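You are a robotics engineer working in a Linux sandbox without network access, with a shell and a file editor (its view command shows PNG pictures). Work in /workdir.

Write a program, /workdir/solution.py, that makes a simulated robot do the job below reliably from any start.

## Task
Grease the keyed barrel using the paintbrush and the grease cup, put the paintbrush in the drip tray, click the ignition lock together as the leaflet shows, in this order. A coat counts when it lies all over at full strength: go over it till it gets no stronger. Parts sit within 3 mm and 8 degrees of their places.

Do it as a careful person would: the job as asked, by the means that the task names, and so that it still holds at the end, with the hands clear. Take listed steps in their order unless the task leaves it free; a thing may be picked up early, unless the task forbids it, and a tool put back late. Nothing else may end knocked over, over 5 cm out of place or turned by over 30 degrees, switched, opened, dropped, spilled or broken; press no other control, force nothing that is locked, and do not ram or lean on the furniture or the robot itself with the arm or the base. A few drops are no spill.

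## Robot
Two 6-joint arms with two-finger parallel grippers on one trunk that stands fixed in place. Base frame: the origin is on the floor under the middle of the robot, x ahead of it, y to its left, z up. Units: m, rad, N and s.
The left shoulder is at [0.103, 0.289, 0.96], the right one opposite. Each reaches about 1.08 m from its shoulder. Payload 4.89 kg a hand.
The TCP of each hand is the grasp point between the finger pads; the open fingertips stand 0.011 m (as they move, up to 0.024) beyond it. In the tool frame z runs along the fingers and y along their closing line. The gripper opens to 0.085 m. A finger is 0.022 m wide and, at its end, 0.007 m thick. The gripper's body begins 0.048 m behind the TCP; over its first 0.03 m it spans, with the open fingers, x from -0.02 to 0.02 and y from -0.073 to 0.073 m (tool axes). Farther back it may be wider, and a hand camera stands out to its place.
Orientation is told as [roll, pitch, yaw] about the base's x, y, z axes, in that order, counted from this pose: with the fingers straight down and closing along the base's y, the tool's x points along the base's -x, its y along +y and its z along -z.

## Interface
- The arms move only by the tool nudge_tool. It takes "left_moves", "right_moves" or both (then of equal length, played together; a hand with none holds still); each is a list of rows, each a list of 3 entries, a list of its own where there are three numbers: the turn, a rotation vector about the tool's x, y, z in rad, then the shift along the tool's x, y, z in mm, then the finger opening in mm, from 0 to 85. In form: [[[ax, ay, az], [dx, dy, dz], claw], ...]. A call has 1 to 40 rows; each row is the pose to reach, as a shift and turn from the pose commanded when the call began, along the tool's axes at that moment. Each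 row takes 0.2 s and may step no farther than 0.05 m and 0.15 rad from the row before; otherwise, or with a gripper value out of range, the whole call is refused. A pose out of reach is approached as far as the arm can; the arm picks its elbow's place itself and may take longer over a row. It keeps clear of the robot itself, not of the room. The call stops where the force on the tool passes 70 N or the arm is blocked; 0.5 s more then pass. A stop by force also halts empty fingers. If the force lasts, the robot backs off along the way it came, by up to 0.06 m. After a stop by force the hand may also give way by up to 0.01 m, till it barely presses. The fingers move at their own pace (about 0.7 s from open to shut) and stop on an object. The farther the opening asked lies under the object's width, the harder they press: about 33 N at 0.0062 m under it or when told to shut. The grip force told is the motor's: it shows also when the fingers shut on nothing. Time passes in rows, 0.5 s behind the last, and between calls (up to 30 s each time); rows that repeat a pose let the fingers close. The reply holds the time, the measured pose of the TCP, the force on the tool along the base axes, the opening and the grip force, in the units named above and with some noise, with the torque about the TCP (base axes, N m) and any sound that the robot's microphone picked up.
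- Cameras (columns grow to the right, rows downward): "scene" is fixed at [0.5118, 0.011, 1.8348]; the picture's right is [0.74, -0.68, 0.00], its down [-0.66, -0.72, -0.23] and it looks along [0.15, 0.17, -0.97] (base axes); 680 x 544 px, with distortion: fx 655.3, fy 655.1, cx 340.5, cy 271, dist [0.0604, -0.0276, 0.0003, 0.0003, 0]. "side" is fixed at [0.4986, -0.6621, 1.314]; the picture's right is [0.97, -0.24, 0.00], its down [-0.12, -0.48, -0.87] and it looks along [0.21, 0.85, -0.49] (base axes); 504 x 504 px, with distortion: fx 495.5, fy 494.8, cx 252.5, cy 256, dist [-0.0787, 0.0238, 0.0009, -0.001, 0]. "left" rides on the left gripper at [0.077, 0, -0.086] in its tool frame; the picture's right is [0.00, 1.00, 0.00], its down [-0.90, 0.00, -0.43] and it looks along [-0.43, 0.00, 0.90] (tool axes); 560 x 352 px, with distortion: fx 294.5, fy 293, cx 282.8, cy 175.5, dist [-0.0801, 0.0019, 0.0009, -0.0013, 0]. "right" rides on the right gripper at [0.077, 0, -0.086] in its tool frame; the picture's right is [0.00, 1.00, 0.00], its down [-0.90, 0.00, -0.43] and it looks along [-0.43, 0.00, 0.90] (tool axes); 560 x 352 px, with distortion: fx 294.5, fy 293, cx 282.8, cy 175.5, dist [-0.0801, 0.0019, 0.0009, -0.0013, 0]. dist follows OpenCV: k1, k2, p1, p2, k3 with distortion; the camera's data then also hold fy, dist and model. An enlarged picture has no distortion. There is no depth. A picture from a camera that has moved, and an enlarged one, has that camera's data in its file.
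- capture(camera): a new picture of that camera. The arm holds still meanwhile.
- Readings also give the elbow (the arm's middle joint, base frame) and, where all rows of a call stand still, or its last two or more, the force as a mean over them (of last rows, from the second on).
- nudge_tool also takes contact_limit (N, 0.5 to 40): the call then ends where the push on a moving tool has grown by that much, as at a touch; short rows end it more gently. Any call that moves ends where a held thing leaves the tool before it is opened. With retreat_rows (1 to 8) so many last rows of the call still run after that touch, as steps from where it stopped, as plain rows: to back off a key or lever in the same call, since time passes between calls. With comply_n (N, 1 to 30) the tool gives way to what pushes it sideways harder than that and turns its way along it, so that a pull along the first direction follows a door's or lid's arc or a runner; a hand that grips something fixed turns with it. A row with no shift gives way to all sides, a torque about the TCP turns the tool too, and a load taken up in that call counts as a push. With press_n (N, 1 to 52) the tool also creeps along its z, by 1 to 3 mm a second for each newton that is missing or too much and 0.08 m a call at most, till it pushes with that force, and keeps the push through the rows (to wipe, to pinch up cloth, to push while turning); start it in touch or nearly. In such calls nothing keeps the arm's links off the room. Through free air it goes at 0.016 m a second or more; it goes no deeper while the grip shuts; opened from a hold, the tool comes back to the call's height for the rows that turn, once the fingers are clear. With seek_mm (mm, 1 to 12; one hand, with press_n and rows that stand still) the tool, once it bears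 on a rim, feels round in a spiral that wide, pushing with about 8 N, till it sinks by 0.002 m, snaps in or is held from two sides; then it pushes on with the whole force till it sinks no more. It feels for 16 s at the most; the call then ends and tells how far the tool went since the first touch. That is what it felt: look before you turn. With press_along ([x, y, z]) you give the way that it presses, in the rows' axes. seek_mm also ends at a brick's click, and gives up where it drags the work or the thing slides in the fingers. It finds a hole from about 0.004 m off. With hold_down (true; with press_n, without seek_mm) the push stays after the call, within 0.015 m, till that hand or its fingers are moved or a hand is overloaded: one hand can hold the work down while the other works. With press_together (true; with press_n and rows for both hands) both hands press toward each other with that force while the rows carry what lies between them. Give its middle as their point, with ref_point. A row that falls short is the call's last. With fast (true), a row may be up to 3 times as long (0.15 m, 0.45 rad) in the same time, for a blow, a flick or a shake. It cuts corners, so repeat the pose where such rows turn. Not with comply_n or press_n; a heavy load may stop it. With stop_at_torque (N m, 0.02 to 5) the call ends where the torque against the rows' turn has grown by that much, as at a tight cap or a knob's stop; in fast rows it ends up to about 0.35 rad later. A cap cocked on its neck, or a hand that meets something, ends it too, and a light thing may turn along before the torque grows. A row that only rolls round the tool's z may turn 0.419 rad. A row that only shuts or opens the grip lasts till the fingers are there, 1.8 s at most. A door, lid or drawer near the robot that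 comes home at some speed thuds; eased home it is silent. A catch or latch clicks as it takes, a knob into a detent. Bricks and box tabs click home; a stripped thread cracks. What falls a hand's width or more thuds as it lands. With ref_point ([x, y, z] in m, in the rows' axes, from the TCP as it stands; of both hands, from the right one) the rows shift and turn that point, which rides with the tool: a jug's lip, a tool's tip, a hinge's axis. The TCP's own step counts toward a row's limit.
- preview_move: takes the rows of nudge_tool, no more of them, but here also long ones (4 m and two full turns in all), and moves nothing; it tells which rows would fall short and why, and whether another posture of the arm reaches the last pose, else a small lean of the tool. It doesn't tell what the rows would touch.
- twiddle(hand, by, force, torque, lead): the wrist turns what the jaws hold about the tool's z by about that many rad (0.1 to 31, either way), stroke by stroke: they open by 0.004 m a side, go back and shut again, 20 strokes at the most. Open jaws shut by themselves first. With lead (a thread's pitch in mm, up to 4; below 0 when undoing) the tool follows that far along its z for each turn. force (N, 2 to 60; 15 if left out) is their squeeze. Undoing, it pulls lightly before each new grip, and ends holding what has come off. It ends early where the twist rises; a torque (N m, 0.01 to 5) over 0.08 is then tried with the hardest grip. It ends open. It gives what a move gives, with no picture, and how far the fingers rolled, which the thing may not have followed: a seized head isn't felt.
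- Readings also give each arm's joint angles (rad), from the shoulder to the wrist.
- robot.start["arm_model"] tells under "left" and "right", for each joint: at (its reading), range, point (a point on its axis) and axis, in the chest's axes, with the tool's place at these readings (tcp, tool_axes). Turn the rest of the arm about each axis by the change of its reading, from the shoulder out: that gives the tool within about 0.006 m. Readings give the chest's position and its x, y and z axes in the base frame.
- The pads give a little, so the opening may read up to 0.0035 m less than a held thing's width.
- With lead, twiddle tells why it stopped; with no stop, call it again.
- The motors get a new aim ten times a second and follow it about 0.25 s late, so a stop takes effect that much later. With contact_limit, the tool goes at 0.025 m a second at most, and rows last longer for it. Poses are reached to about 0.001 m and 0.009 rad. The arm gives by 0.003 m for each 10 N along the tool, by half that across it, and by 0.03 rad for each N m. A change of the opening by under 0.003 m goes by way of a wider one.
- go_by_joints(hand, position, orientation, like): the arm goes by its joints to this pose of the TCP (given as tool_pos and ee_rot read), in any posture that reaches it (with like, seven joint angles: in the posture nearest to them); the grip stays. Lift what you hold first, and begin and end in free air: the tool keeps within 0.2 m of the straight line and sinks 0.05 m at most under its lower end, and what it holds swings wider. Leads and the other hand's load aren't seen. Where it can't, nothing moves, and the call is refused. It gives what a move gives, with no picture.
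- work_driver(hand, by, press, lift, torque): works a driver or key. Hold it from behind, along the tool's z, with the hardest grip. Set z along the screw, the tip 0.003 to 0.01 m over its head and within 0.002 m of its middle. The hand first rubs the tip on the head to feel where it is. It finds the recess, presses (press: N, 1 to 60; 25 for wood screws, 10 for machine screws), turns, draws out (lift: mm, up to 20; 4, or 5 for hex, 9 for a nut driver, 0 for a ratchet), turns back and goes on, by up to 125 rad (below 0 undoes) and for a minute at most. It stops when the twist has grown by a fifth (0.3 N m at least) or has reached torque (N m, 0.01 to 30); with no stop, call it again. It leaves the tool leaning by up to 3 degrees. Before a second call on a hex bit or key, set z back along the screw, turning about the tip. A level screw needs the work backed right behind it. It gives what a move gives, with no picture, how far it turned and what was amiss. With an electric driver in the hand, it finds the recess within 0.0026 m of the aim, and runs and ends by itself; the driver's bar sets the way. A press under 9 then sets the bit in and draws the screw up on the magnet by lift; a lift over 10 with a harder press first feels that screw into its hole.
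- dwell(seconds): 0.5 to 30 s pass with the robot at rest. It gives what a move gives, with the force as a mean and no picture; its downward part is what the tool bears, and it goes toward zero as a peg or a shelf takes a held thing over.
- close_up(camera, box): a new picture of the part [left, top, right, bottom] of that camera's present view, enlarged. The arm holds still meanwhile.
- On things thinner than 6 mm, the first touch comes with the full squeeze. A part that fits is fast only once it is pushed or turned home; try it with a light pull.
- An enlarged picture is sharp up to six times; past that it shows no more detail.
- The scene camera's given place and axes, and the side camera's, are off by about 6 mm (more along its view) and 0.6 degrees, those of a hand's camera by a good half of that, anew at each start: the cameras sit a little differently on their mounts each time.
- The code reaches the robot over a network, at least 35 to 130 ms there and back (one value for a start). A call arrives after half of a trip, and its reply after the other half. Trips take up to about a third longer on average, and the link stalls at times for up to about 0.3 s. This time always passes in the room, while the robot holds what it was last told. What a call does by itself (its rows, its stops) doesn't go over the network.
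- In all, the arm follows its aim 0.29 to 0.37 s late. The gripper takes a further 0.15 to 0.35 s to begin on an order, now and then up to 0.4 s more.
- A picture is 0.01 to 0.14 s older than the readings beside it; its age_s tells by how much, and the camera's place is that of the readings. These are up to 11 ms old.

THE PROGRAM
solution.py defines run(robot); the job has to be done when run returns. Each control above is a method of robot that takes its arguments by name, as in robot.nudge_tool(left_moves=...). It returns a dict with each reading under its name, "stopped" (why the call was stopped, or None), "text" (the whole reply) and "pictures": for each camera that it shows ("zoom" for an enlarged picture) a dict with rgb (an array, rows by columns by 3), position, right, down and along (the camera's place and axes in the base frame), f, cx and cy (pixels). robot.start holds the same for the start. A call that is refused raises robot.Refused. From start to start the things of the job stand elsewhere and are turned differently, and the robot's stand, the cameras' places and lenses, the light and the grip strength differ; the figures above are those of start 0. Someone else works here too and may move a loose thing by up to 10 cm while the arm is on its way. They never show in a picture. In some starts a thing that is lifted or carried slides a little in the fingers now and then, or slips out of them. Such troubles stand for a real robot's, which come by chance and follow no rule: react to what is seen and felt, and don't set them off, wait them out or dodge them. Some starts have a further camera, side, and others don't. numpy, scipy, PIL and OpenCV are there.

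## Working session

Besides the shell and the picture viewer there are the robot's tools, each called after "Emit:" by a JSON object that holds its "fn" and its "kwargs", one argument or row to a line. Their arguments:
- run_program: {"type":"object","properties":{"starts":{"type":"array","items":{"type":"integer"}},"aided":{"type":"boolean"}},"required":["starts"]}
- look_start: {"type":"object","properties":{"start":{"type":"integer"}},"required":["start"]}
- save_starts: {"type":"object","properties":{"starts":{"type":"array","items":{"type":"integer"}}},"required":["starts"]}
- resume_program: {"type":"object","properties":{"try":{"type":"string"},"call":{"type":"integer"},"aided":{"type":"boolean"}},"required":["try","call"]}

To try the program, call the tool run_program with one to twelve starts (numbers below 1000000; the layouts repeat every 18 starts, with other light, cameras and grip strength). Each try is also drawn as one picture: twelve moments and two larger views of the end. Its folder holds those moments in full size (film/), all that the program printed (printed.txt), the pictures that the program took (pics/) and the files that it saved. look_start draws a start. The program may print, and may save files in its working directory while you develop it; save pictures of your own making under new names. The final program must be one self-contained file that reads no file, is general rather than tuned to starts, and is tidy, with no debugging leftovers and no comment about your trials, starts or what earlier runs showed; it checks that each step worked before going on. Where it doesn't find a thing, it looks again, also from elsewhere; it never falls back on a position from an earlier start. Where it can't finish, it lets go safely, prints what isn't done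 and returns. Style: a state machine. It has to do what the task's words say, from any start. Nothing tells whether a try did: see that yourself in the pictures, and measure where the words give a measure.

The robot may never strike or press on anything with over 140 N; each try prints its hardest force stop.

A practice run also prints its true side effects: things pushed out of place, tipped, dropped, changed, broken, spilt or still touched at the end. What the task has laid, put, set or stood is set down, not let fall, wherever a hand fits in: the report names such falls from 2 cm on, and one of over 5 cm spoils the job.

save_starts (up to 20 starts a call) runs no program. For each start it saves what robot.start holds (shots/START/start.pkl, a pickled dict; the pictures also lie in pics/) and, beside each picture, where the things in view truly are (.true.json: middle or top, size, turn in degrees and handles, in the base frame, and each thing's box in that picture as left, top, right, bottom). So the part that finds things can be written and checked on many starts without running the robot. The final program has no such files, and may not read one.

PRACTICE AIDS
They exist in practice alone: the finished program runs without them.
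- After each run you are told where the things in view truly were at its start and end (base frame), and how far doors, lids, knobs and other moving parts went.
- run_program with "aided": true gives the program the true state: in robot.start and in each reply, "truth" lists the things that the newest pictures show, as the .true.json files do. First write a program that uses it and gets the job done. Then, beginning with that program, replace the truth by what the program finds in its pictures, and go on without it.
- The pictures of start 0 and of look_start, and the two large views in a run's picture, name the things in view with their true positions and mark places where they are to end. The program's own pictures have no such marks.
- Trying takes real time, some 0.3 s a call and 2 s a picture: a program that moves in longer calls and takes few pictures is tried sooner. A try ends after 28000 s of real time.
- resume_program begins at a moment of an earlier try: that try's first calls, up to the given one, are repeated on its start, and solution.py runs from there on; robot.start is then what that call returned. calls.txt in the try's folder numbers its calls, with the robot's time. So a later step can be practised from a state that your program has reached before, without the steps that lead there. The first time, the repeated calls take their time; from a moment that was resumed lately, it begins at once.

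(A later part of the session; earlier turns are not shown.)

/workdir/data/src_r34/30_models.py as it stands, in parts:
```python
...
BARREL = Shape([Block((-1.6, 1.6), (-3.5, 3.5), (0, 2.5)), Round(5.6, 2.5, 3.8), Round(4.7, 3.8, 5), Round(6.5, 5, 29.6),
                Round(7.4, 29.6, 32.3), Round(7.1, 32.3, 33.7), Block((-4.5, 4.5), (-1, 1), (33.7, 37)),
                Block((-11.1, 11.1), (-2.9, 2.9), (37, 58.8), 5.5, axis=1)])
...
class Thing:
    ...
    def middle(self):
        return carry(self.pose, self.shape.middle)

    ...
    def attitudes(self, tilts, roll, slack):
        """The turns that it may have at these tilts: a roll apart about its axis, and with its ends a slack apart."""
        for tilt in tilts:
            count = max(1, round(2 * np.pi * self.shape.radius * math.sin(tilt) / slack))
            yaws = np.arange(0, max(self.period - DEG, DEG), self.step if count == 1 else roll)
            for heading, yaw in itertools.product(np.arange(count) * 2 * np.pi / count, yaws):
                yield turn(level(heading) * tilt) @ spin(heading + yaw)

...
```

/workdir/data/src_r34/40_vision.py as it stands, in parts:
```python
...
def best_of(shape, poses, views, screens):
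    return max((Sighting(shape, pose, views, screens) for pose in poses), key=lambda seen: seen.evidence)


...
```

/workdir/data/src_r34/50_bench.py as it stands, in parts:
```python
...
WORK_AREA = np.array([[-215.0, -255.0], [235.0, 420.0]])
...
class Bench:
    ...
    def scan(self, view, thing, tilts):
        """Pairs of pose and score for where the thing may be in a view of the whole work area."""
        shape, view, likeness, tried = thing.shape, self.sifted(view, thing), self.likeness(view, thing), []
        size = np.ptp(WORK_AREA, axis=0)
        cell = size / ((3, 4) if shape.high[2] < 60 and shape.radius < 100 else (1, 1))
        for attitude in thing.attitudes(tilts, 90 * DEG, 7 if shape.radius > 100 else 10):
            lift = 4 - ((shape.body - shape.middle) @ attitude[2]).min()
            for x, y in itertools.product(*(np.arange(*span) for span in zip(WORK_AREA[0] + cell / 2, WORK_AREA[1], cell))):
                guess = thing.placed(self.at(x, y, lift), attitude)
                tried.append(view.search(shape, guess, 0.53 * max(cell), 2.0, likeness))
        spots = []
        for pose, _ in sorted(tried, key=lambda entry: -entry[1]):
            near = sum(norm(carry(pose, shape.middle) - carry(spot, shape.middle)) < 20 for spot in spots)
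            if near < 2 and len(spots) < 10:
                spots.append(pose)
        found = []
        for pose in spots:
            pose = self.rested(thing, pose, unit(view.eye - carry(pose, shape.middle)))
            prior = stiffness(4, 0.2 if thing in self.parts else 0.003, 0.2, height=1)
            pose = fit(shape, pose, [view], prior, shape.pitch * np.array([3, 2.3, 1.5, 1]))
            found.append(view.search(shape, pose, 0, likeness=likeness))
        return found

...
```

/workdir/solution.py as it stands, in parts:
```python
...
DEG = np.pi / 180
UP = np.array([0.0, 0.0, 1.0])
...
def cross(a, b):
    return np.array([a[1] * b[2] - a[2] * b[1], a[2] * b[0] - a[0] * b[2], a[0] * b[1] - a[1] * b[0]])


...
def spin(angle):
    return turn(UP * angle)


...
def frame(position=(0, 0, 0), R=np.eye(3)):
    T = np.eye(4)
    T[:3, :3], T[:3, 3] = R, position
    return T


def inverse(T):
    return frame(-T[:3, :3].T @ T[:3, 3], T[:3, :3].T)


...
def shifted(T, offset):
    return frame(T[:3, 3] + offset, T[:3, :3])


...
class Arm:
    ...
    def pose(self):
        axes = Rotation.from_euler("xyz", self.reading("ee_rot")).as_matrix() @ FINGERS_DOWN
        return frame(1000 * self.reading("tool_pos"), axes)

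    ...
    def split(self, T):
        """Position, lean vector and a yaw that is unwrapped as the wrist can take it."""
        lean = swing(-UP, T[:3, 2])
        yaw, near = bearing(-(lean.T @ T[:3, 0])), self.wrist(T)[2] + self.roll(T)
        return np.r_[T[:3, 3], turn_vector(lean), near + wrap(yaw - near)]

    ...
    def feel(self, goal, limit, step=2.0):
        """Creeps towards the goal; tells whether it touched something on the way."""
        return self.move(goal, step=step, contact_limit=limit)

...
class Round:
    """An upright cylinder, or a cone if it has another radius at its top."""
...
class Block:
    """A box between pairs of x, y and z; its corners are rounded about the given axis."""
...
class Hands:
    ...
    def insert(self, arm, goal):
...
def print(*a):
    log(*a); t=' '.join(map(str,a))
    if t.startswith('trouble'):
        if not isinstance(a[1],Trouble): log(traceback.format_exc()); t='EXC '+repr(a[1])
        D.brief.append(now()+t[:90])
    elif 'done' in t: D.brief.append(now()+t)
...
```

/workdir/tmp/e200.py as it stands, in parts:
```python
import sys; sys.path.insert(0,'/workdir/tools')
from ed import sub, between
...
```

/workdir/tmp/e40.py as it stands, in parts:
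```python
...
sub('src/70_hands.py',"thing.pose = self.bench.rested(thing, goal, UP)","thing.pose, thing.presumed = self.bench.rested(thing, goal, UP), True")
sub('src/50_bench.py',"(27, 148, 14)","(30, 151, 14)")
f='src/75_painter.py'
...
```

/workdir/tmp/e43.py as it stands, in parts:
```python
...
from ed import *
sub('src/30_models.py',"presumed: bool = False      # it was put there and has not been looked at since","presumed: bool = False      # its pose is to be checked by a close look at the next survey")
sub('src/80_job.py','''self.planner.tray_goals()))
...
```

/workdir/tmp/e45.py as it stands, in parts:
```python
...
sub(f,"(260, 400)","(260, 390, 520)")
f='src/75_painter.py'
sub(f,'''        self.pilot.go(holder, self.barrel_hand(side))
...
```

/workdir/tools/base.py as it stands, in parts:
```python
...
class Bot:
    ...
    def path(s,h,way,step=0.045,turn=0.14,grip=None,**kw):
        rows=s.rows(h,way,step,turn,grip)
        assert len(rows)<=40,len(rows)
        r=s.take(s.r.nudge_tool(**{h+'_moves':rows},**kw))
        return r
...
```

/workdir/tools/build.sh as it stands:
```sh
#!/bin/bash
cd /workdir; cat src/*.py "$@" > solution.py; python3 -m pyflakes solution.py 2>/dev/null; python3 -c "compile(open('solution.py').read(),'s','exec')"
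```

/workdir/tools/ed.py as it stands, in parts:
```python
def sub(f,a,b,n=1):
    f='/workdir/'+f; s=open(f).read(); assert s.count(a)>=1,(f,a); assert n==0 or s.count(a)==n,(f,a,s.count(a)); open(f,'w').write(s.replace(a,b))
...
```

```bash
cd /workdir; cat src/20_shapes.py src/40_vision.py
```

```text
# ---------------------------------------------------------------- shapes

def line_samples(a, b, pitch):
    """Points and tangents along a straight edge."""
    a, b = np.asarray(a, float), np.asarray(b, float)
    count = int(round(norm(b - a) / pitch))
    return np.hstack([a + np.outer(np.arange(count) + 0.5, b - a) / max(count, 1), np.tile(unit(b - a), (count, 1))])


def arc_samples(centre, radius, first, sweep, pitch):
    """Points and tangents along a level arc."""
    count = int(round(radius * sweep / pitch))
    angles = first + sweep * (np.arange(count) + 0.5) / max(count, 1)
    c, s = np.cos(angles), np.sin(angles)
    return np.c_[centre + radius * np.c_[c, s, 0 * c], -s, c, 0 * c]


@dataclass
class Round:
    """An upright cylinder, or a cone if it has another radius at its top."""
    radius: float
    low: float
    high: float
    top: float = None
    at: tuple = (0.0, 0.0)

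    def radius_at(self, z):
        if self.top is None:
            return self.radius
        return self.radius + (self.top - self.radius) * np.clip((z - self.low) / (self.high - self.low), 0, 1)

    def bounds(self):
        r = max(self.radius, self.top or 0)
        return [self.at[0] - r, self.at[1] - r, self.low], [self.at[0] + r, self.at[1] + r, self.high]

    def distance(self, p):
        across = np.sqrt((p[0] - self.at[0]) ** 2 + (p[1] - self.at[1]) ** 2) - self.radius_at(p[2])
        return np.maximum(across, np.maximum(self.low - p[2], p[2] - self.high))

    def edges(self, pitch):
        return np.vstack([arc_samples([*self.at, z], self.radius_at(z), 0, 2 * np.pi, pitch)
                          for z in {self.low, self.high}])

    def flanks(self, eye, pitch):
        """The two lines at which the wall turns away from the eye."""
        foot = np.array([*self.at, 0.0])
        half = np.arccos(self.radius / max(self.radius, norm((eye - foot)[:2])))
        ways = [level(bearing(eye - foot) + sign * half) for sign in (1, -1)]
        ends = [[foot + self.radius_at(z) * way + z * UP for z in (self.low, self.high)] for way in ways]
        return np.vstack([line_samples(a, b, pitch) for a, b in ends])


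class Block:
    """A box between pairs of x, y and z; its corners are rounded about the given axis."""

    def __init__(self, x, y, z, rounded=0.5, axis=2):
        self.limits, self.rounded = np.transpose([x, y, z]).astype(float), rounded
        self.order = np.roll([0, 1, 2], 2 - axis)
        self.back = np.r_[np.argsort(self.order), np.argsort(self.order) + 3]
        (x0, y0, self.low), (x1, y1, self.high) = self.limits[:, self.order] + np.outer([1, -1], [rounded, rounded, 0])
        self.corners = np.array([(x1, y1, 0), (x0, y1, 0), (x0, y0, 0), (x1, y0, 0)])

    def bounds(self):
        return self.limits

    def distance(self, p):
        low, high = self.limits.tolist()
        a, b, c = (np.maximum(low[k] - p[k], p[k] - high[k]) for k in self.order)
        corner = np.sqrt(np.maximum(a + self.rounded, 0) ** 2 + np.maximum(b + self.rounded, 0) ** 2)
        return np.maximum(np.where(corner > 0, corner - self.rounded, np.maximum(a, b)), c)

    def edges(self, pitch):
        samples = []
        for z, k in itertools.product({self.low, self.high}, range(4)):
            out, corner = self.rounded * level(k * np.pi / 2), self.corners[k] + z * UP
            samples += [line_samples(self.corners[k - 1] + z * UP + out, corner + out, pitch),
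                        arc_samples(corner, self.rounded, k * np.pi / 2, np.pi / 2, pitch)]
        return np.vstack(samples)[:, self.back]

    def flanks(self, eye, pitch):
        """The two corners at which the wall turns away from the eye."""
        sight, samples = bearing(eye[self.order] - self.corners.mean(axis=0)), []
        for side in (sight + np.pi / 2, sight - np.pi / 2):
            foot = self.corners[int(side // (np.pi / 2)) % 4] + self.rounded * level(side)
            samples.append(line_samples(foot + self.low * UP, foot + self.high * UP, pitch))
        return np.vstack(samples)[:, self.back]


class Shape:
    """A body made of solids less hollows, with marks drawn on it."""
    SIGHT = np.geomspace(1.0, 70.0, 22)[:, None, None]

    def __init__(self, solids, hollows=(), marks=(), pitch=1.3):
        self.solids, self.hollows, self.marks, self.pitch = solids, hollows, marks, pitch
        samples = np.vstack([piece.edges(pitch) for piece in (*solids, *hollows)])
        self.samples = np.vstack([samples[self.on_corner(samples)]] + [m.edges(pitch) for m in marks])
        corners = np.vstack([piece.bounds() for piece in solids])
        self.low, self.high = corners.min(axis=0), corners.max(axis=0)
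        self.middle, self.radius = (self.low + self.high) / 2, norm(self.high - self.low) / 2

    @cached_property
    def body(self):
        """Points spread through the inside."""
        axes = (np.arange(a + 0.4, b, 1.5 * self.pitch) for a, b in zip(self.low, self.high))
        grid = np.stack(np.meshgrid(*axes), axis=-1).reshape(-1, 3)
        return grid[self.distance(grid) < 0]

    @cached_property
    def skin(self):
        """Points on the edges and along the walls."""
        walls = [piece.flanks(1e4 * level(angle), 4 * self.pitch)
                 for piece in self.solids for angle in np.arange(4) * np.pi / 4]
        return np.vstack([self.samples] + walls)[:, :3]

    def distance(self, points):
        """About how far the points lie outside the body."""
        p = np.ascontiguousarray(np.moveaxis(points, -1, 0), np.float32)
        outside = reduce(np.minimum, (piece.distance(p) for piece in self.solids))
        return reduce(np.maximum, (-piece.distance(p) for piece in self.hollows), outside)

    def on_corner(self, samples):
        first = unit(np.cross(samples[:, 3:], np.where(abs(samples[:, 5:]) > 0.5, level(0), UP)))
        second = np.cross(samples[:, 3:], first)
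        angles = (np.arange(16) + 0.5)[:, None, None] * np.pi / 8
        around = samples[:, :3] + 0.3 * (np.cos(angles) * first + np.sin(angles) * second)
        return ~np.isin(np.sum(self.distance(around) < 0, axis=0), (0, 8, 16))

    def hides(self, points, eye, flare=0.0):
        """Whether the lines of sight, which flare by this angle, run into the body."""
        return (self.distance(points + self.SIGHT * unit(eye - points)) - flare * self.SIGHT[..., 0]).min(axis=0) < -0.2

    def outline(self, eye):
        """Points and tangents of the edges that show from this place in the body's frame."""
        samples = np.vstack([self.samples] + [piece.flanks(eye, self.pitch) for piece in self.solids])
        sight = unit(eye - samples[:, :3])
        broadside = np.abs(np.sum(sight * samples[:, 3:], axis=1)) < 0.95
        samples = samples[broadside & ~self.hides(samples[:, :3], eye)]
        return samples[:, :3], samples[:, 3:]


# ---------------------------------------------------------------- pictures

FINE = (2, 1.3, 0.8, 0.6, 0.6)      # how far a fit that starts close looks for edges, round by round
VIEW_ERROR = 0.6                    # by about this much a view is out of place against the others
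LONGEST_EDGE = 33.0
DEEPEST = 20.0                      # views that meet farther under a guess do not show the same thing


def camera_pose(picture):
    return frame(1000 * np.array(picture["position"]),
                 np.transpose([picture["right"], picture["down"], picture["along"]]))


def sample(image, pixels):
    flat = np.asarray(pixels, np.float32).reshape(len(pixels), -1, 2)
    values = cv2.remap(image, flat, None, cv2.INTER_LINEAR, borderMode=cv2.BORDER_REPLICATE)
    return values.reshape(*pixels.shape[:-1], -1)


def tint(rgb):
    """Brightness, redness and blueness on a log scale."""
    tone = np.log(rgb + 8)
    return np.stack([tone.mean(axis=-1), tone[..., 0] - tone[..., 1], tone[..., 2] - tone[..., 1]], axis=-1)


def in_sight(points, eye, screens):
    """Which points none of the screens, pairs of shape and pose, hides from the eye."""
    seen = np.ones(len(points), bool)
    for screen, place in screens:
        seen &= ~screen.hides(carry(inverse(place), points), carry(inverse(place), eye), 0.04)
    return seen


class View:
    """An undistorted picture and the pose of its camera."""

    def __init__(self, picture, pose, distance):
        self.pose, self.f, self.distance = pose, picture["f"], distance
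        self.centre = np.array([picture["cx"], picture["cy"]])
        self.rgb = np.asarray(picture["rgb"], np.float32)
        self.size = np.array(self.rgb.shape[1::-1])
        self.tone = cv2.GaussianBlur(np.log(self.rgb + 25), (0, 0), 0.9)
        self.counted, self.grains = np.ones_like(self.tone[..., 0]), {}

    @property
    def eye(self):
        return self.pose[:3, 3]

    def grain(self, shrink):
        """The direction of the edges, as a vector at twice its angle that saturates with contrast.

        A change of hue counts for more than one of brightness, and smooth shading for nothing.
        """
        if shrink not in self.grains:
            tone, counted = (cv2.resize(image, None, fx=shrink, fy=shrink, interpolation=cv2.INTER_AREA)
                             for image in (self.tone, self.counted))
            tone = 3 * tone - 2 * tone.mean(axis=2, keepdims=True)
            tone -= cv2.GaussianBlur(tone, (0, 0), 4)
            gx, gy = (cv2.Sobel(tone, -1, dx, 1 - dx, scale=1 / 8) for dx in (1, 0))
            xx, yy, xy = (np.sum(a * b, axis=2) for a, b in ((gx, gx), (gy, gy), (gx, gy)))
            grain = np.dstack([xx - yy, 2 * xy]) * (counted / (xx + yy + 0.03 ** 2))[..., None]
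            self.grains[shrink] = cv2.GaussianBlur(grain, (0, 0), 0.8)
        return self.grains[shrink]

    @cached_property
    def lines(self):
        """The ends of the straight edges that are longer than any on a part."""
        channels = np.uint8(np.clip(100 * (self.tone - 3.2), 0, 255))
        found = (cv2.createLineSegmentDetector().detect(channel)[0] for channel in cv2.split(channels))
        ends = [pair for segments in found if segments is not None for pair in segments.reshape(-1, 2, 2)]
        return [pair for pair in ends if norm(pair[0] - pair[1]) > LONGEST_EDGE * self.f / self.distance]

    def without(self, known):
        """A copy in which long lines do not count, nor the edges that it shows of known shapes at their poses."""
        view, width = copy(self), max(5, round(2.2 * self.f / self.distance))
        view.counted, view.grains, ends = self.counted.copy(), {}, list(self.lines)
        for shape, pose in known:
            pixels, expected = self.strokes(shape, pose)
            if len(pixels) >= 10:
                angles = np.arctan2(expected[:, 1], expected[:, 0]) / 2
                half = np.c_[-np.sin(angles), np.cos(angles)] * 0.4 * shape.pitch * self.f / self.distance
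                ends += list(np.stack([pixels - half, pixels + half], axis=1)[self.support(shape, pose) > 0.3])
        cv2.polylines(view.counted, np.int32(np.round(ends)), False, 0, width)
        return view

    def on_level(self, pixels, height):
        """Where the rays through these pixels meet a level plane."""
        flat = (np.asarray(pixels, float) - self.centre) / self.f
        rays = np.concatenate([flat, np.ones_like(flat[..., :1])], axis=-1) @ self.pose[:3, :3].T
        return self.eye + rays * (height - self.eye[2]) / rays[..., 2:]

    def project(self, points):
        local = carry(inverse(self.pose), points)
        return self.centre + self.f * local[..., :2] / np.maximum(local[..., 2:], 1.0)

    def shows(self, points, margin=3):
        pixels = self.project(points)
        return np.all((pixels > margin) & (pixels < self.size - margin), axis=-1)

    def sees(self, points, screens):
        return self.shows(points) & in_sight(points, self.eye, screens)

    def colours(self, points):
        return sample(self.rgb, self.project(points))

    def blue_spot(self, height, mask=1.0):
        """The middle of the bluest patch, taken to lie at this height; or None if nothing is blue."""
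        blueness = tint(cv2.GaussianBlur(self.rgb, (0, 0), 1)) @ (0, -1, 1) * mask
        pixels = np.argwhere(blueness > max(0.55, 0.65 * blueness.max()))[:, ::-1]
        return self.on_level(np.median(pixels, axis=0), height) if len(pixels) > 5 else None

    def edges(self, shape, pose, screens=()):
        """The shape's edge points in this picture, and the ways across the edges."""
        points, tangents = shape.outline(carry(inverse(pose), self.eye))
        points, tangents = carry(pose, points), tangents @ pose[:3, :3].T
        seen = self.sees(points, screens)
        return points[seen], unit(np.cross(tangents, points - self.eye))[seen]

    def strokes(self, shape, pose, screens=()):
        """The pixels of the shape's edges and the grain that is expected at them."""
        points, across = self.edges(shape, pose, screens)
        pixels = self.project(points)
        normal = unit(self.project(points + 0.1 * across) - pixels)
        return pixels, np.c_[2 * normal[:, 0] ** 2 - 1, 2 * normal.prod(axis=1)]

    def shrink_for(self, shape, coarse=1.0):
        return min(1.0, 2 * self.distance / self.f / shape.pitch / coarse)

    def support(self, shape, pose, screens=()):
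        """For each edge point, from -1 to 1, how well the picture bears it out."""
        pixels, expected = self.strokes(shape, pose, screens)
        if len(pixels) < 10:
            return np.zeros(10)
        shrink = self.shrink_for(shape)
        return np.sum(sample(self.grain(shrink), (pixels + 0.5) * shrink - 0.5) * expected, axis=1)

    def search(self, shape, pose, radius, coarse=1.0, likeness=None, screens=()):
        """The pose slid level, by up to the radius, to where it suits the picture best; and its score.

        The score tells how well the edges agree and, given a map of that, how like the colour is.
        """
        pixels, expected = self.strokes(shape, pose, screens)
        if len(pixels) < 10:
            return pose, 0.0
        shrink, middle = self.shrink_for(shape, coarse), carry(pose, shape.middle)
        room = int(radius * shrink * self.f / ((middle - self.eye) @ self.pose[:3, 2]))

        def overlap(image, scale, places, values):
            cells = np.round((places + 0.5) * shrink - 0.5).astype(int)
            low, size = cells.min(axis=0), np.ptp(cells, axis=0) + 1
            template = np.zeros((size[1], size[0], *image.shape[2:]), np.float32)
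            np.add.at(template, tuple((cells - low).T[::-1]), values)
            window = cv2.warpAffine(image, np.c_[scale * np.eye(2), room - low], tuple(map(int, size + 2 * room)))
            return cv2.matchTemplate(window, template, cv2.TM_CCORR) / len(places)

        scores = overlap(self.grain(shrink), 1.0, pixels, expected)
        if likeness is not None:
            scores *= overlap(likeness, shrink, self.project(carry(pose, shape.body)), 1.0)
        _, best, _, cell = cv2.minMaxLoc(scores)
        moved = self.on_level(self.project(middle) + (np.array(cell) - room) / shrink, middle[2])
        return shifted(pose, moved - middle), best

    def match(self, shape, pose, reach, screens=()):
        """For each edge point: the way across, how far off a picture edge lies, and its weight."""
        points, across = self.edges(shape, pose, screens)
        if len(points) == 0:
            return points, across, np.zeros(0), np.zeros(0)
        pixel = norm(points[0] - self.eye) / self.f
        step = max(0.5 * pixel, reach / 24)
        offsets = step * np.arange(-int(reach / step) - 2, int(reach / step) + 3)
        lines = points[:, None] + offsets[:, None] * across[:, None]
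        along = unit(np.cross(across, points - self.eye))[:, None] * max(pixel, 0.3)
        tone = sum(sample(self.tone, self.project(lines + k * along)) for k in (-1, 0, 1)) / 3
        slope = np.linalg.norm(tone[:, 2:] - tone[:, :-2], axis=2) * max(pixel, step) / (2 * step)
        left, middle, right = slope[:, :-2], slope[:, 1:-1], slope[:, 2:]
        strength = np.where((middle >= left) & (middle > right), middle / (middle + 0.06), 0)
        best = np.argmax(strength * np.exp(-1.5 * (offsets[2:-2] / reach) ** 2), axis=1)
        a, b, c, weight = (v[np.arange(len(best)), best] for v in (left, middle, right, strength))
        found = offsets[2:-2][best] + 0.5 * step * (c - a) / np.maximum(2 * b - a - c, 1e-6)
        return points, across, np.where(weight > 0, found, 0), weight ** 2


def overhead(views, low, high, height, scale):
    """One view straight down, between two corners of a level, from views that share their eye."""
    eye = views[0].eye
    xs, ys = np.arange(low[0], high[0], 1 / scale), np.arange(high[1], low[1], -1 / scale)
    ground = np.dstack([*np.meshgrid(xs, ys), np.full((len(ys), len(xs)), height)])
    total, weight = 0.0, 1e-6
    for view in views:
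        pixels = view.project(ground)
        inside = np.minimum(pixels, view.size - 1 - pixels).min(axis=2, keepdims=True)
        share = np.clip(inside, 1e-2, 40) ** 2 * view.f ** 4
        total, weight = total + share * sample(view.rgb, pixels), weight + share
    picture = dict(rgb=total / weight, f=scale * (eye[2] - height),
                   cx=scale * (eye[0] - xs[0]), cy=scale * (ys[0] - eye[1]))
    return View(picture, frame(eye, np.diag([1.0, -1.0, -1.0])), eye[2] - height)


def solve(jacobian, offsets, weights, scale, prior, pull):
    """A robust least-squares step that is drawn towards pull with the prior's stiffness."""
    errors = np.zeros(len(offsets))
    for _ in range(5):
        w = weights / (1 + (errors / scale) ** 2) / max(scale, 0.3) ** 2 / 8
        step = np.linalg.solve(jacobian.T @ (w[:, None] * jacobian) + prior,
                               jacobian.T @ (w * offsets) + prior @ pull)
        errors = offsets - jacobian @ step
    return step


def agreement(offsets, weights, reach):
    return float(np.mean(np.sqrt(weights) * np.exp(-(offsets / (0.6 * reach)) ** 2)))


def grip_stiffness(hand, pose, grip):
    """The prior of a held thing, which slides and pivots on the pads but stays between them."""
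    lever = carry(hand, (0, 0, 18)) - pose[:3, 3]
    at_pads = np.block([[np.eye(3), np.cross(np.eye(3), lever).T], [np.zeros((3, 3)), np.eye(3)]])
    spreads = np.array([2.0, 0.7, 2.0, 0.02, 0.08, grip.roll])
    scaled = np.kron(np.eye(2), hand[:3, :3].T) @ at_pads / spreads[:, None]
    return scaled.T @ scaled


def fit(shape, guess, views, prior, reaches=(4, 3, 2, 1.3, 0.8, 0.6), screens=()):
    """The pose at which the shape lies on the edges in the pictures."""
    pose, errors = guess, np.zeros(3 * len(views))
    shares = np.kron(np.eye(len(views)) - 1 / len(views), np.eye(3)).reshape(len(views), 3, -1)
    prior = block_diag(prior, np.eye(len(errors)) / VIEW_ERROR ** 2)
    for reach in reaches:
        found = []
        for view, share in zip(views, shares):
            points, across, offsets, weights = view.match(shape, shifted(pose, share @ errors), reach, screens)
            found.append((np.hstack([across, np.cross(points - pose[:3, 3], across), across @ share]), offsets, weights))
        jacobian, offsets, weights = (np.concatenate(column) for column in zip(*found))
        if len(offsets) < 10:
            return guess
        step = solve(jacobian, offsets, weights, 0.35 * reach, prior, np.r_[difference(guess, pose), -errors])
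        pose, errors = nudged(pose, step[:6]), errors + step[6:]
    return pose


class Sighting:
    """A pose with the mean and the net sum of the support that some views give it, less any doubt."""

    def __init__(self, shape, pose, views, screens, doubt=0.0):
        support = np.concatenate([view.support(shape, pose, screens) for view in views]) - doubt
        self.pose, self.score, self.evidence = pose, support.mean(), np.sum(support - 0.25)


def best_of(shape, poses, views, screens):
    return max((Sighting(shape, pose, views, screens) for pose in poses), key=lambda seen: seen.evidence)


def meeting(views, points, near):
    """Where the lines of sight through the points, one for each view, meet; as near to a place as they leave free."""
    normal, pull = 0.003 * np.eye(3), np.zeros(3)
    for view, point in zip(views, points):
        ray = unit(point - view.eye)
        across = np.eye(3) - np.outer(ray, ray)
        normal, pull = normal + across, pull + across @ (point - near)
    return near + np.linalg.solve(normal, pull)


def candidates(shape, guesses, views, radius, prior, screens):
    """The likeliest few poses of a shape that lies within the radius of one of the guessed poses."""
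    def slid(guess, reach):
        middle = carry(guess, shape.middle)
        poses, scores = zip(*(view.search(shape, guess, reach, 1.5, screens=screens) for view in views))
        shift = meeting(views, [carry(pose, shape.middle) for pose in poses], middle) - middle
        return sum(scores), poses if shift[2] < -DEEPEST else [shifted(guess, shift)]

    for reach, keep in ((radius, 24), (2.5, 4)):
        tried = sorted((slid(guess, reach) for guess in guesses), key=lambda entry: -entry[0])
        guesses = [pose for _, poses in tried[:keep] for pose in poses]
    return [fit(shape, pose, views, prior, screens=screens) for pose in guesses]


def polish(thing, poses, views, prior, screens):
    """The best close fit from these poses; what is not round is also tried turned a little, if the prior lets it."""
    shape = thing.shape
    seen = best_of(shape, [fit(shape, pose, views, prior, FINE, screens) for pose in poses], views, screens)
    axis = seen.pose[:3, 2]
    if thing.period and axis @ prior[3:, 3:] @ axis < 0.025 ** -2:
        turned = best_of(shape, [seen.pose @ frame(R=spin(yaw)) for yaw in np.arange(-6, 7) * 2.5 * DEG], views, screens)
        turned = Sighting(shape, fit(shape, turned.pose, views, prior, FINE, screens), views, screens, 0.005)
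        seen = max(seen, turned, key=lambda sighting: sighting.evidence)
    return seen


def calibrate(views, told, guess):
    """A hand camera's true mount and the nest's pose, from views of it at several hand poses."""
    hands = [view.pose @ inverse(told) for view in views]
    seen = [fit(NEST, view.search(NEST, guess, 20)[0], [view], stiffness(5, 0.005, 0.03)) for view in views]
    prior = np.diag(np.r_[np.diag(stiffness(3.5, 0.006, 0.006)), np.diag(stiffness(20, 0.0003, 0.1))])
    mount, nest = told, guess
    for reach in (2.0, 2.0, 1.3, 1.0, 0.8, 0.6, 0.6):
        found = []
        for view, hand, pose in zip(views, hands, seen):
            points, across, offsets, weights = view.match(NEST, pose, reach)
            expected = carry(view.pose @ inverse(hand @ mount) @ nest @ inverse(pose), points)
            of_mount = np.hstack([across @ hand[:3, :3], np.cross(points - view.eye, across) @ hand[:3, :3]])
            of_nest = np.hstack([across, np.cross(points - pose[:3, 3], across)])
            offsets = offsets + np.sum((points - expected) * across, axis=1)
            found.append((np.hstack([-of_mount, of_nest]), offsets, weights))
        jacobian, offsets, weights = (np.concatenate(column) for column in zip(*found))
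        step = solve(jacobian, offsets, weights, 0.35 * reach, prior,
                     np.r_[difference(told, mount), difference(guess, nest)])
        mount, nest = nudged(mount, step[:6]), nudged(nest, step[6:])
        if reach < 2:
            seen = [view.pose @ inverse(hand @ mount) @ nest for view, hand in zip(views, hands)]
    return mount, nest, agreement(offsets - jacobian @ step, weights, reach)
```

```bash
cd /workdir; tools/build.sh; awk 'length>120{print FILENAME": "FNR": "length}' solution.py; wc -l solution.py; python3 - <<'EOF'
import ast,re,collections
s=open('/workdir/solution.py').read(); t=ast.parse(s)
names=set()
for n in ast.walk(t):
    if isinstance(n,(ast.FunctionDef,ast.ClassDef)): names.add(n.name)
    if isinstance(n,ast.Attribute) and isinstance(n.ctx,ast.Store): names.add(n.attr)
    if isinstance(n,ast.Name) and isinstance(n.ctx,ast.Store): names.add(n.id)
    if isinstance(n,ast.arg): names.add(n.arg)
    if isinstance(n,ast.alias): names.add((n.asname or n.name).split('.')[0])
c=collections.Counter(re.findall(r'\w+',s))
print([n for n in names if c[n]<2])
print(re.findall(r'.*(?:open\(|truth|pickle|imwrite|start \d|trial|run \d).*',s))
EOF
```

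```text
solution.py: 498: 121
solution.py: 891: 121
solution.py: 942: 121
solution.py: 1054: 121
solution.py: 1162: 124
solution.py: 2067: 121
2296 solution.py
['take_brush', 'orient', 'take_barrel', 'fit_part', 'give_up', 'stow_brush', 'recover', '__post_init__', 'stand_barrel', 'make_ready']
[]
```

```bash
cd /workdir; for n in 498 891 942 1054 1162 2067; do sed -n "$((n-1)),$((n+1))p" solution.py; echo ---; done
```

```text
CAP = Shape([Round(15.1, 0, 11)], [Round(12.6, 0, 8), Round(8.1, 8, 9.8), Round(8.1, 9.8, 11, top=9.3)])
BARREL = Shape([Block((-1.6, 1.6), (-3.5, 3.5), (0, 2.5)), Round(5.6, 2.5, 3.8), Round(4.7, 3.8, 5), Round(6.5, 5, 29.6),
                Round(7.4, 29.6, 32.3), Round(7.1, 32.3, 33.7), Block((-4.5, 4.5), (-1, 1), (33.7, 37)),
---
            points, across, offsets, weights = view.match(shape, shifted(pose, share @ errors), reach, screens)
            found.append((np.hstack([across, np.cross(points - pose[:3, 3], across), across @ share]), offsets, weights))
        jacobian, offsets, weights = (np.concatenate(column) for column in zip(*found))
---
    if thing.period and axis @ prior[3:, 3:] @ axis < 0.025 ** -2:
        turned = best_of(shape, [seen.pose @ frame(R=spin(yaw)) for yaw in np.arange(-6, 7) * 2.5 * DEG], views, screens)
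        turned = Sighting(shape, fit(shape, turned.pose, views, prior, FINE, screens), views, screens, 0.005)
---
        local = inverse(pose)[:3] @ columns
        near = local[:, (np.abs(local - shape.middle[:, None]) < (shape.high - shape.middle + far)[:, None]).all(axis=0)]
        found.append(min(far, shape.distance(near.T).min()) if near.size else far)
---
            lift = 4 - ((shape.body - shape.middle) @ attitude[2]).min()
            for x, y in itertools.product(*(np.arange(*span) for span in zip(WORK_AREA[0] + cell / 2, WORK_AREA[1], cell))):
                guess = thing.placed(self.at(x, y, lift), attitude)
---
        self.pilot.go(worker, shifted(surface, 32 * UP))
        touched = worker.feel(shifted(surface, 8 * UP), 2, step=4.0) or worker.feel(shifted(surface, -22 * UP), 1.5, 1.0)
        depth = surface[2, 3] - worker.pose[2, 3]
---
```

```bash
cd /workdir; cat > tmp/e201.py <<'EOF'
import sys; sys.path.insert(0,'/workdir/tools')
from ed import sub, between
sub('src/30_models.py','''Round(4.7, 3.8, 5), Round(6.5, 5, 29.6),
                Round(7.4, 29.6, 32.3), Round(7.1, 32.3, 33.7), Block((-4.5, 4.5), (-1, 1), (33.7, 37)),
                Block((-11.1''','''Round(4.7, 3.8, 5),
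                Round(6.5, 5, 29.6), Round(7.4, 29.6, 32.3), Round(7.1, 32.3, 33.7),
                Block((-4.5, 4.5), (-1, 1), (33.7, 37)), Block((-11.1''')
sub('src/40_vision.py','''            found.append((np.hstack([across, np.cross(points - pose[:3, 3], across), across @ share]), offsets, weights))
''','''            slopes = np.hstack([across, np.cross(points - pose[:3, 3], across), across @ share])
            found.append((slopes, offsets, weights))
''')
sub('src/40_vision.py','''        turned = best_of(shape, [seen.pose @ frame(R=spin(yaw)) for yaw in np.arange(-6, 7) * 2.5 * DEG], views, screens)
''','''        yaws = np.arange(-6, 7) * 2.5 * DEG
        turned = best_of(shape, [seen.pose @ frame(R=spin(yaw)) for yaw in yaws], views, screens)
''')
sub('src/50_bench.py','''        local = inverse(pose)[:3] @ columns
        near = local[:, (np.abs(local - shape.middle[:, None]) < (shape.high - shape.middle + far)[:, None]).all(axis=0)]
''','''        local, half = inverse(pose)[:3] @ columns, shape.high - shape.middle + far
        near = local[:, (np.abs(local - shape.middle[:, None]) < half[:, None]).all(axis=0)]
''')
sub('src/50_bench.py','''        for attitude in thing.attitudes(tilts, 90 * DEG, 7 if shape.radius > 100 else 10):
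''','''        xs, ys = (np.arange(*span) for span in zip(WORK_AREA[0] + cell / 2, WORK_AREA[1], cell))
        for attitude in thing.attitudes(tilts, 90 * DEG, 7 if shape.radius > 100 else 10):
''')
sub('src/50_bench.py','''            for x, y in itertools.product(*(np.arange(*span) for span in zip(WORK_AREA[0] + cell / 2, WORK_AREA[1], cell))):
''','''            for x, y in itertools.product(xs, ys):
''')
sub('src/75_painter.py','''        touched = worker.feel(shifted(surface, 8 * UP), 2, step=4.0) or worker.feel(shifted(surface, -22 * UP), 1.5, 1.0)
''','''        touched = (worker.feel(shifted(surface, 8 * UP), 2, step=4.0)
                   or worker.feel(shifted(surface, -22 * UP), 1.5, step=1.0))
''')
EOF
python3 tmp/e201.py; tools/build.sh; awk 'length>120{print FILENAME": "FNR": "length}' solution.py; rm -rf data/src_r35; cp -r src data/src_r35; cp solution.py data/plain_r35.py; tail -5 solution.py; python3 -c "
import solution as s; print(s.BARREL.high, s.BARREL.samples.shape)"; rm -rf __pycache__
```

```text
        return State.DONE


def run(robot):
    Job(robot).run()
[11.1  7.4 58.8] (498, 6)
```

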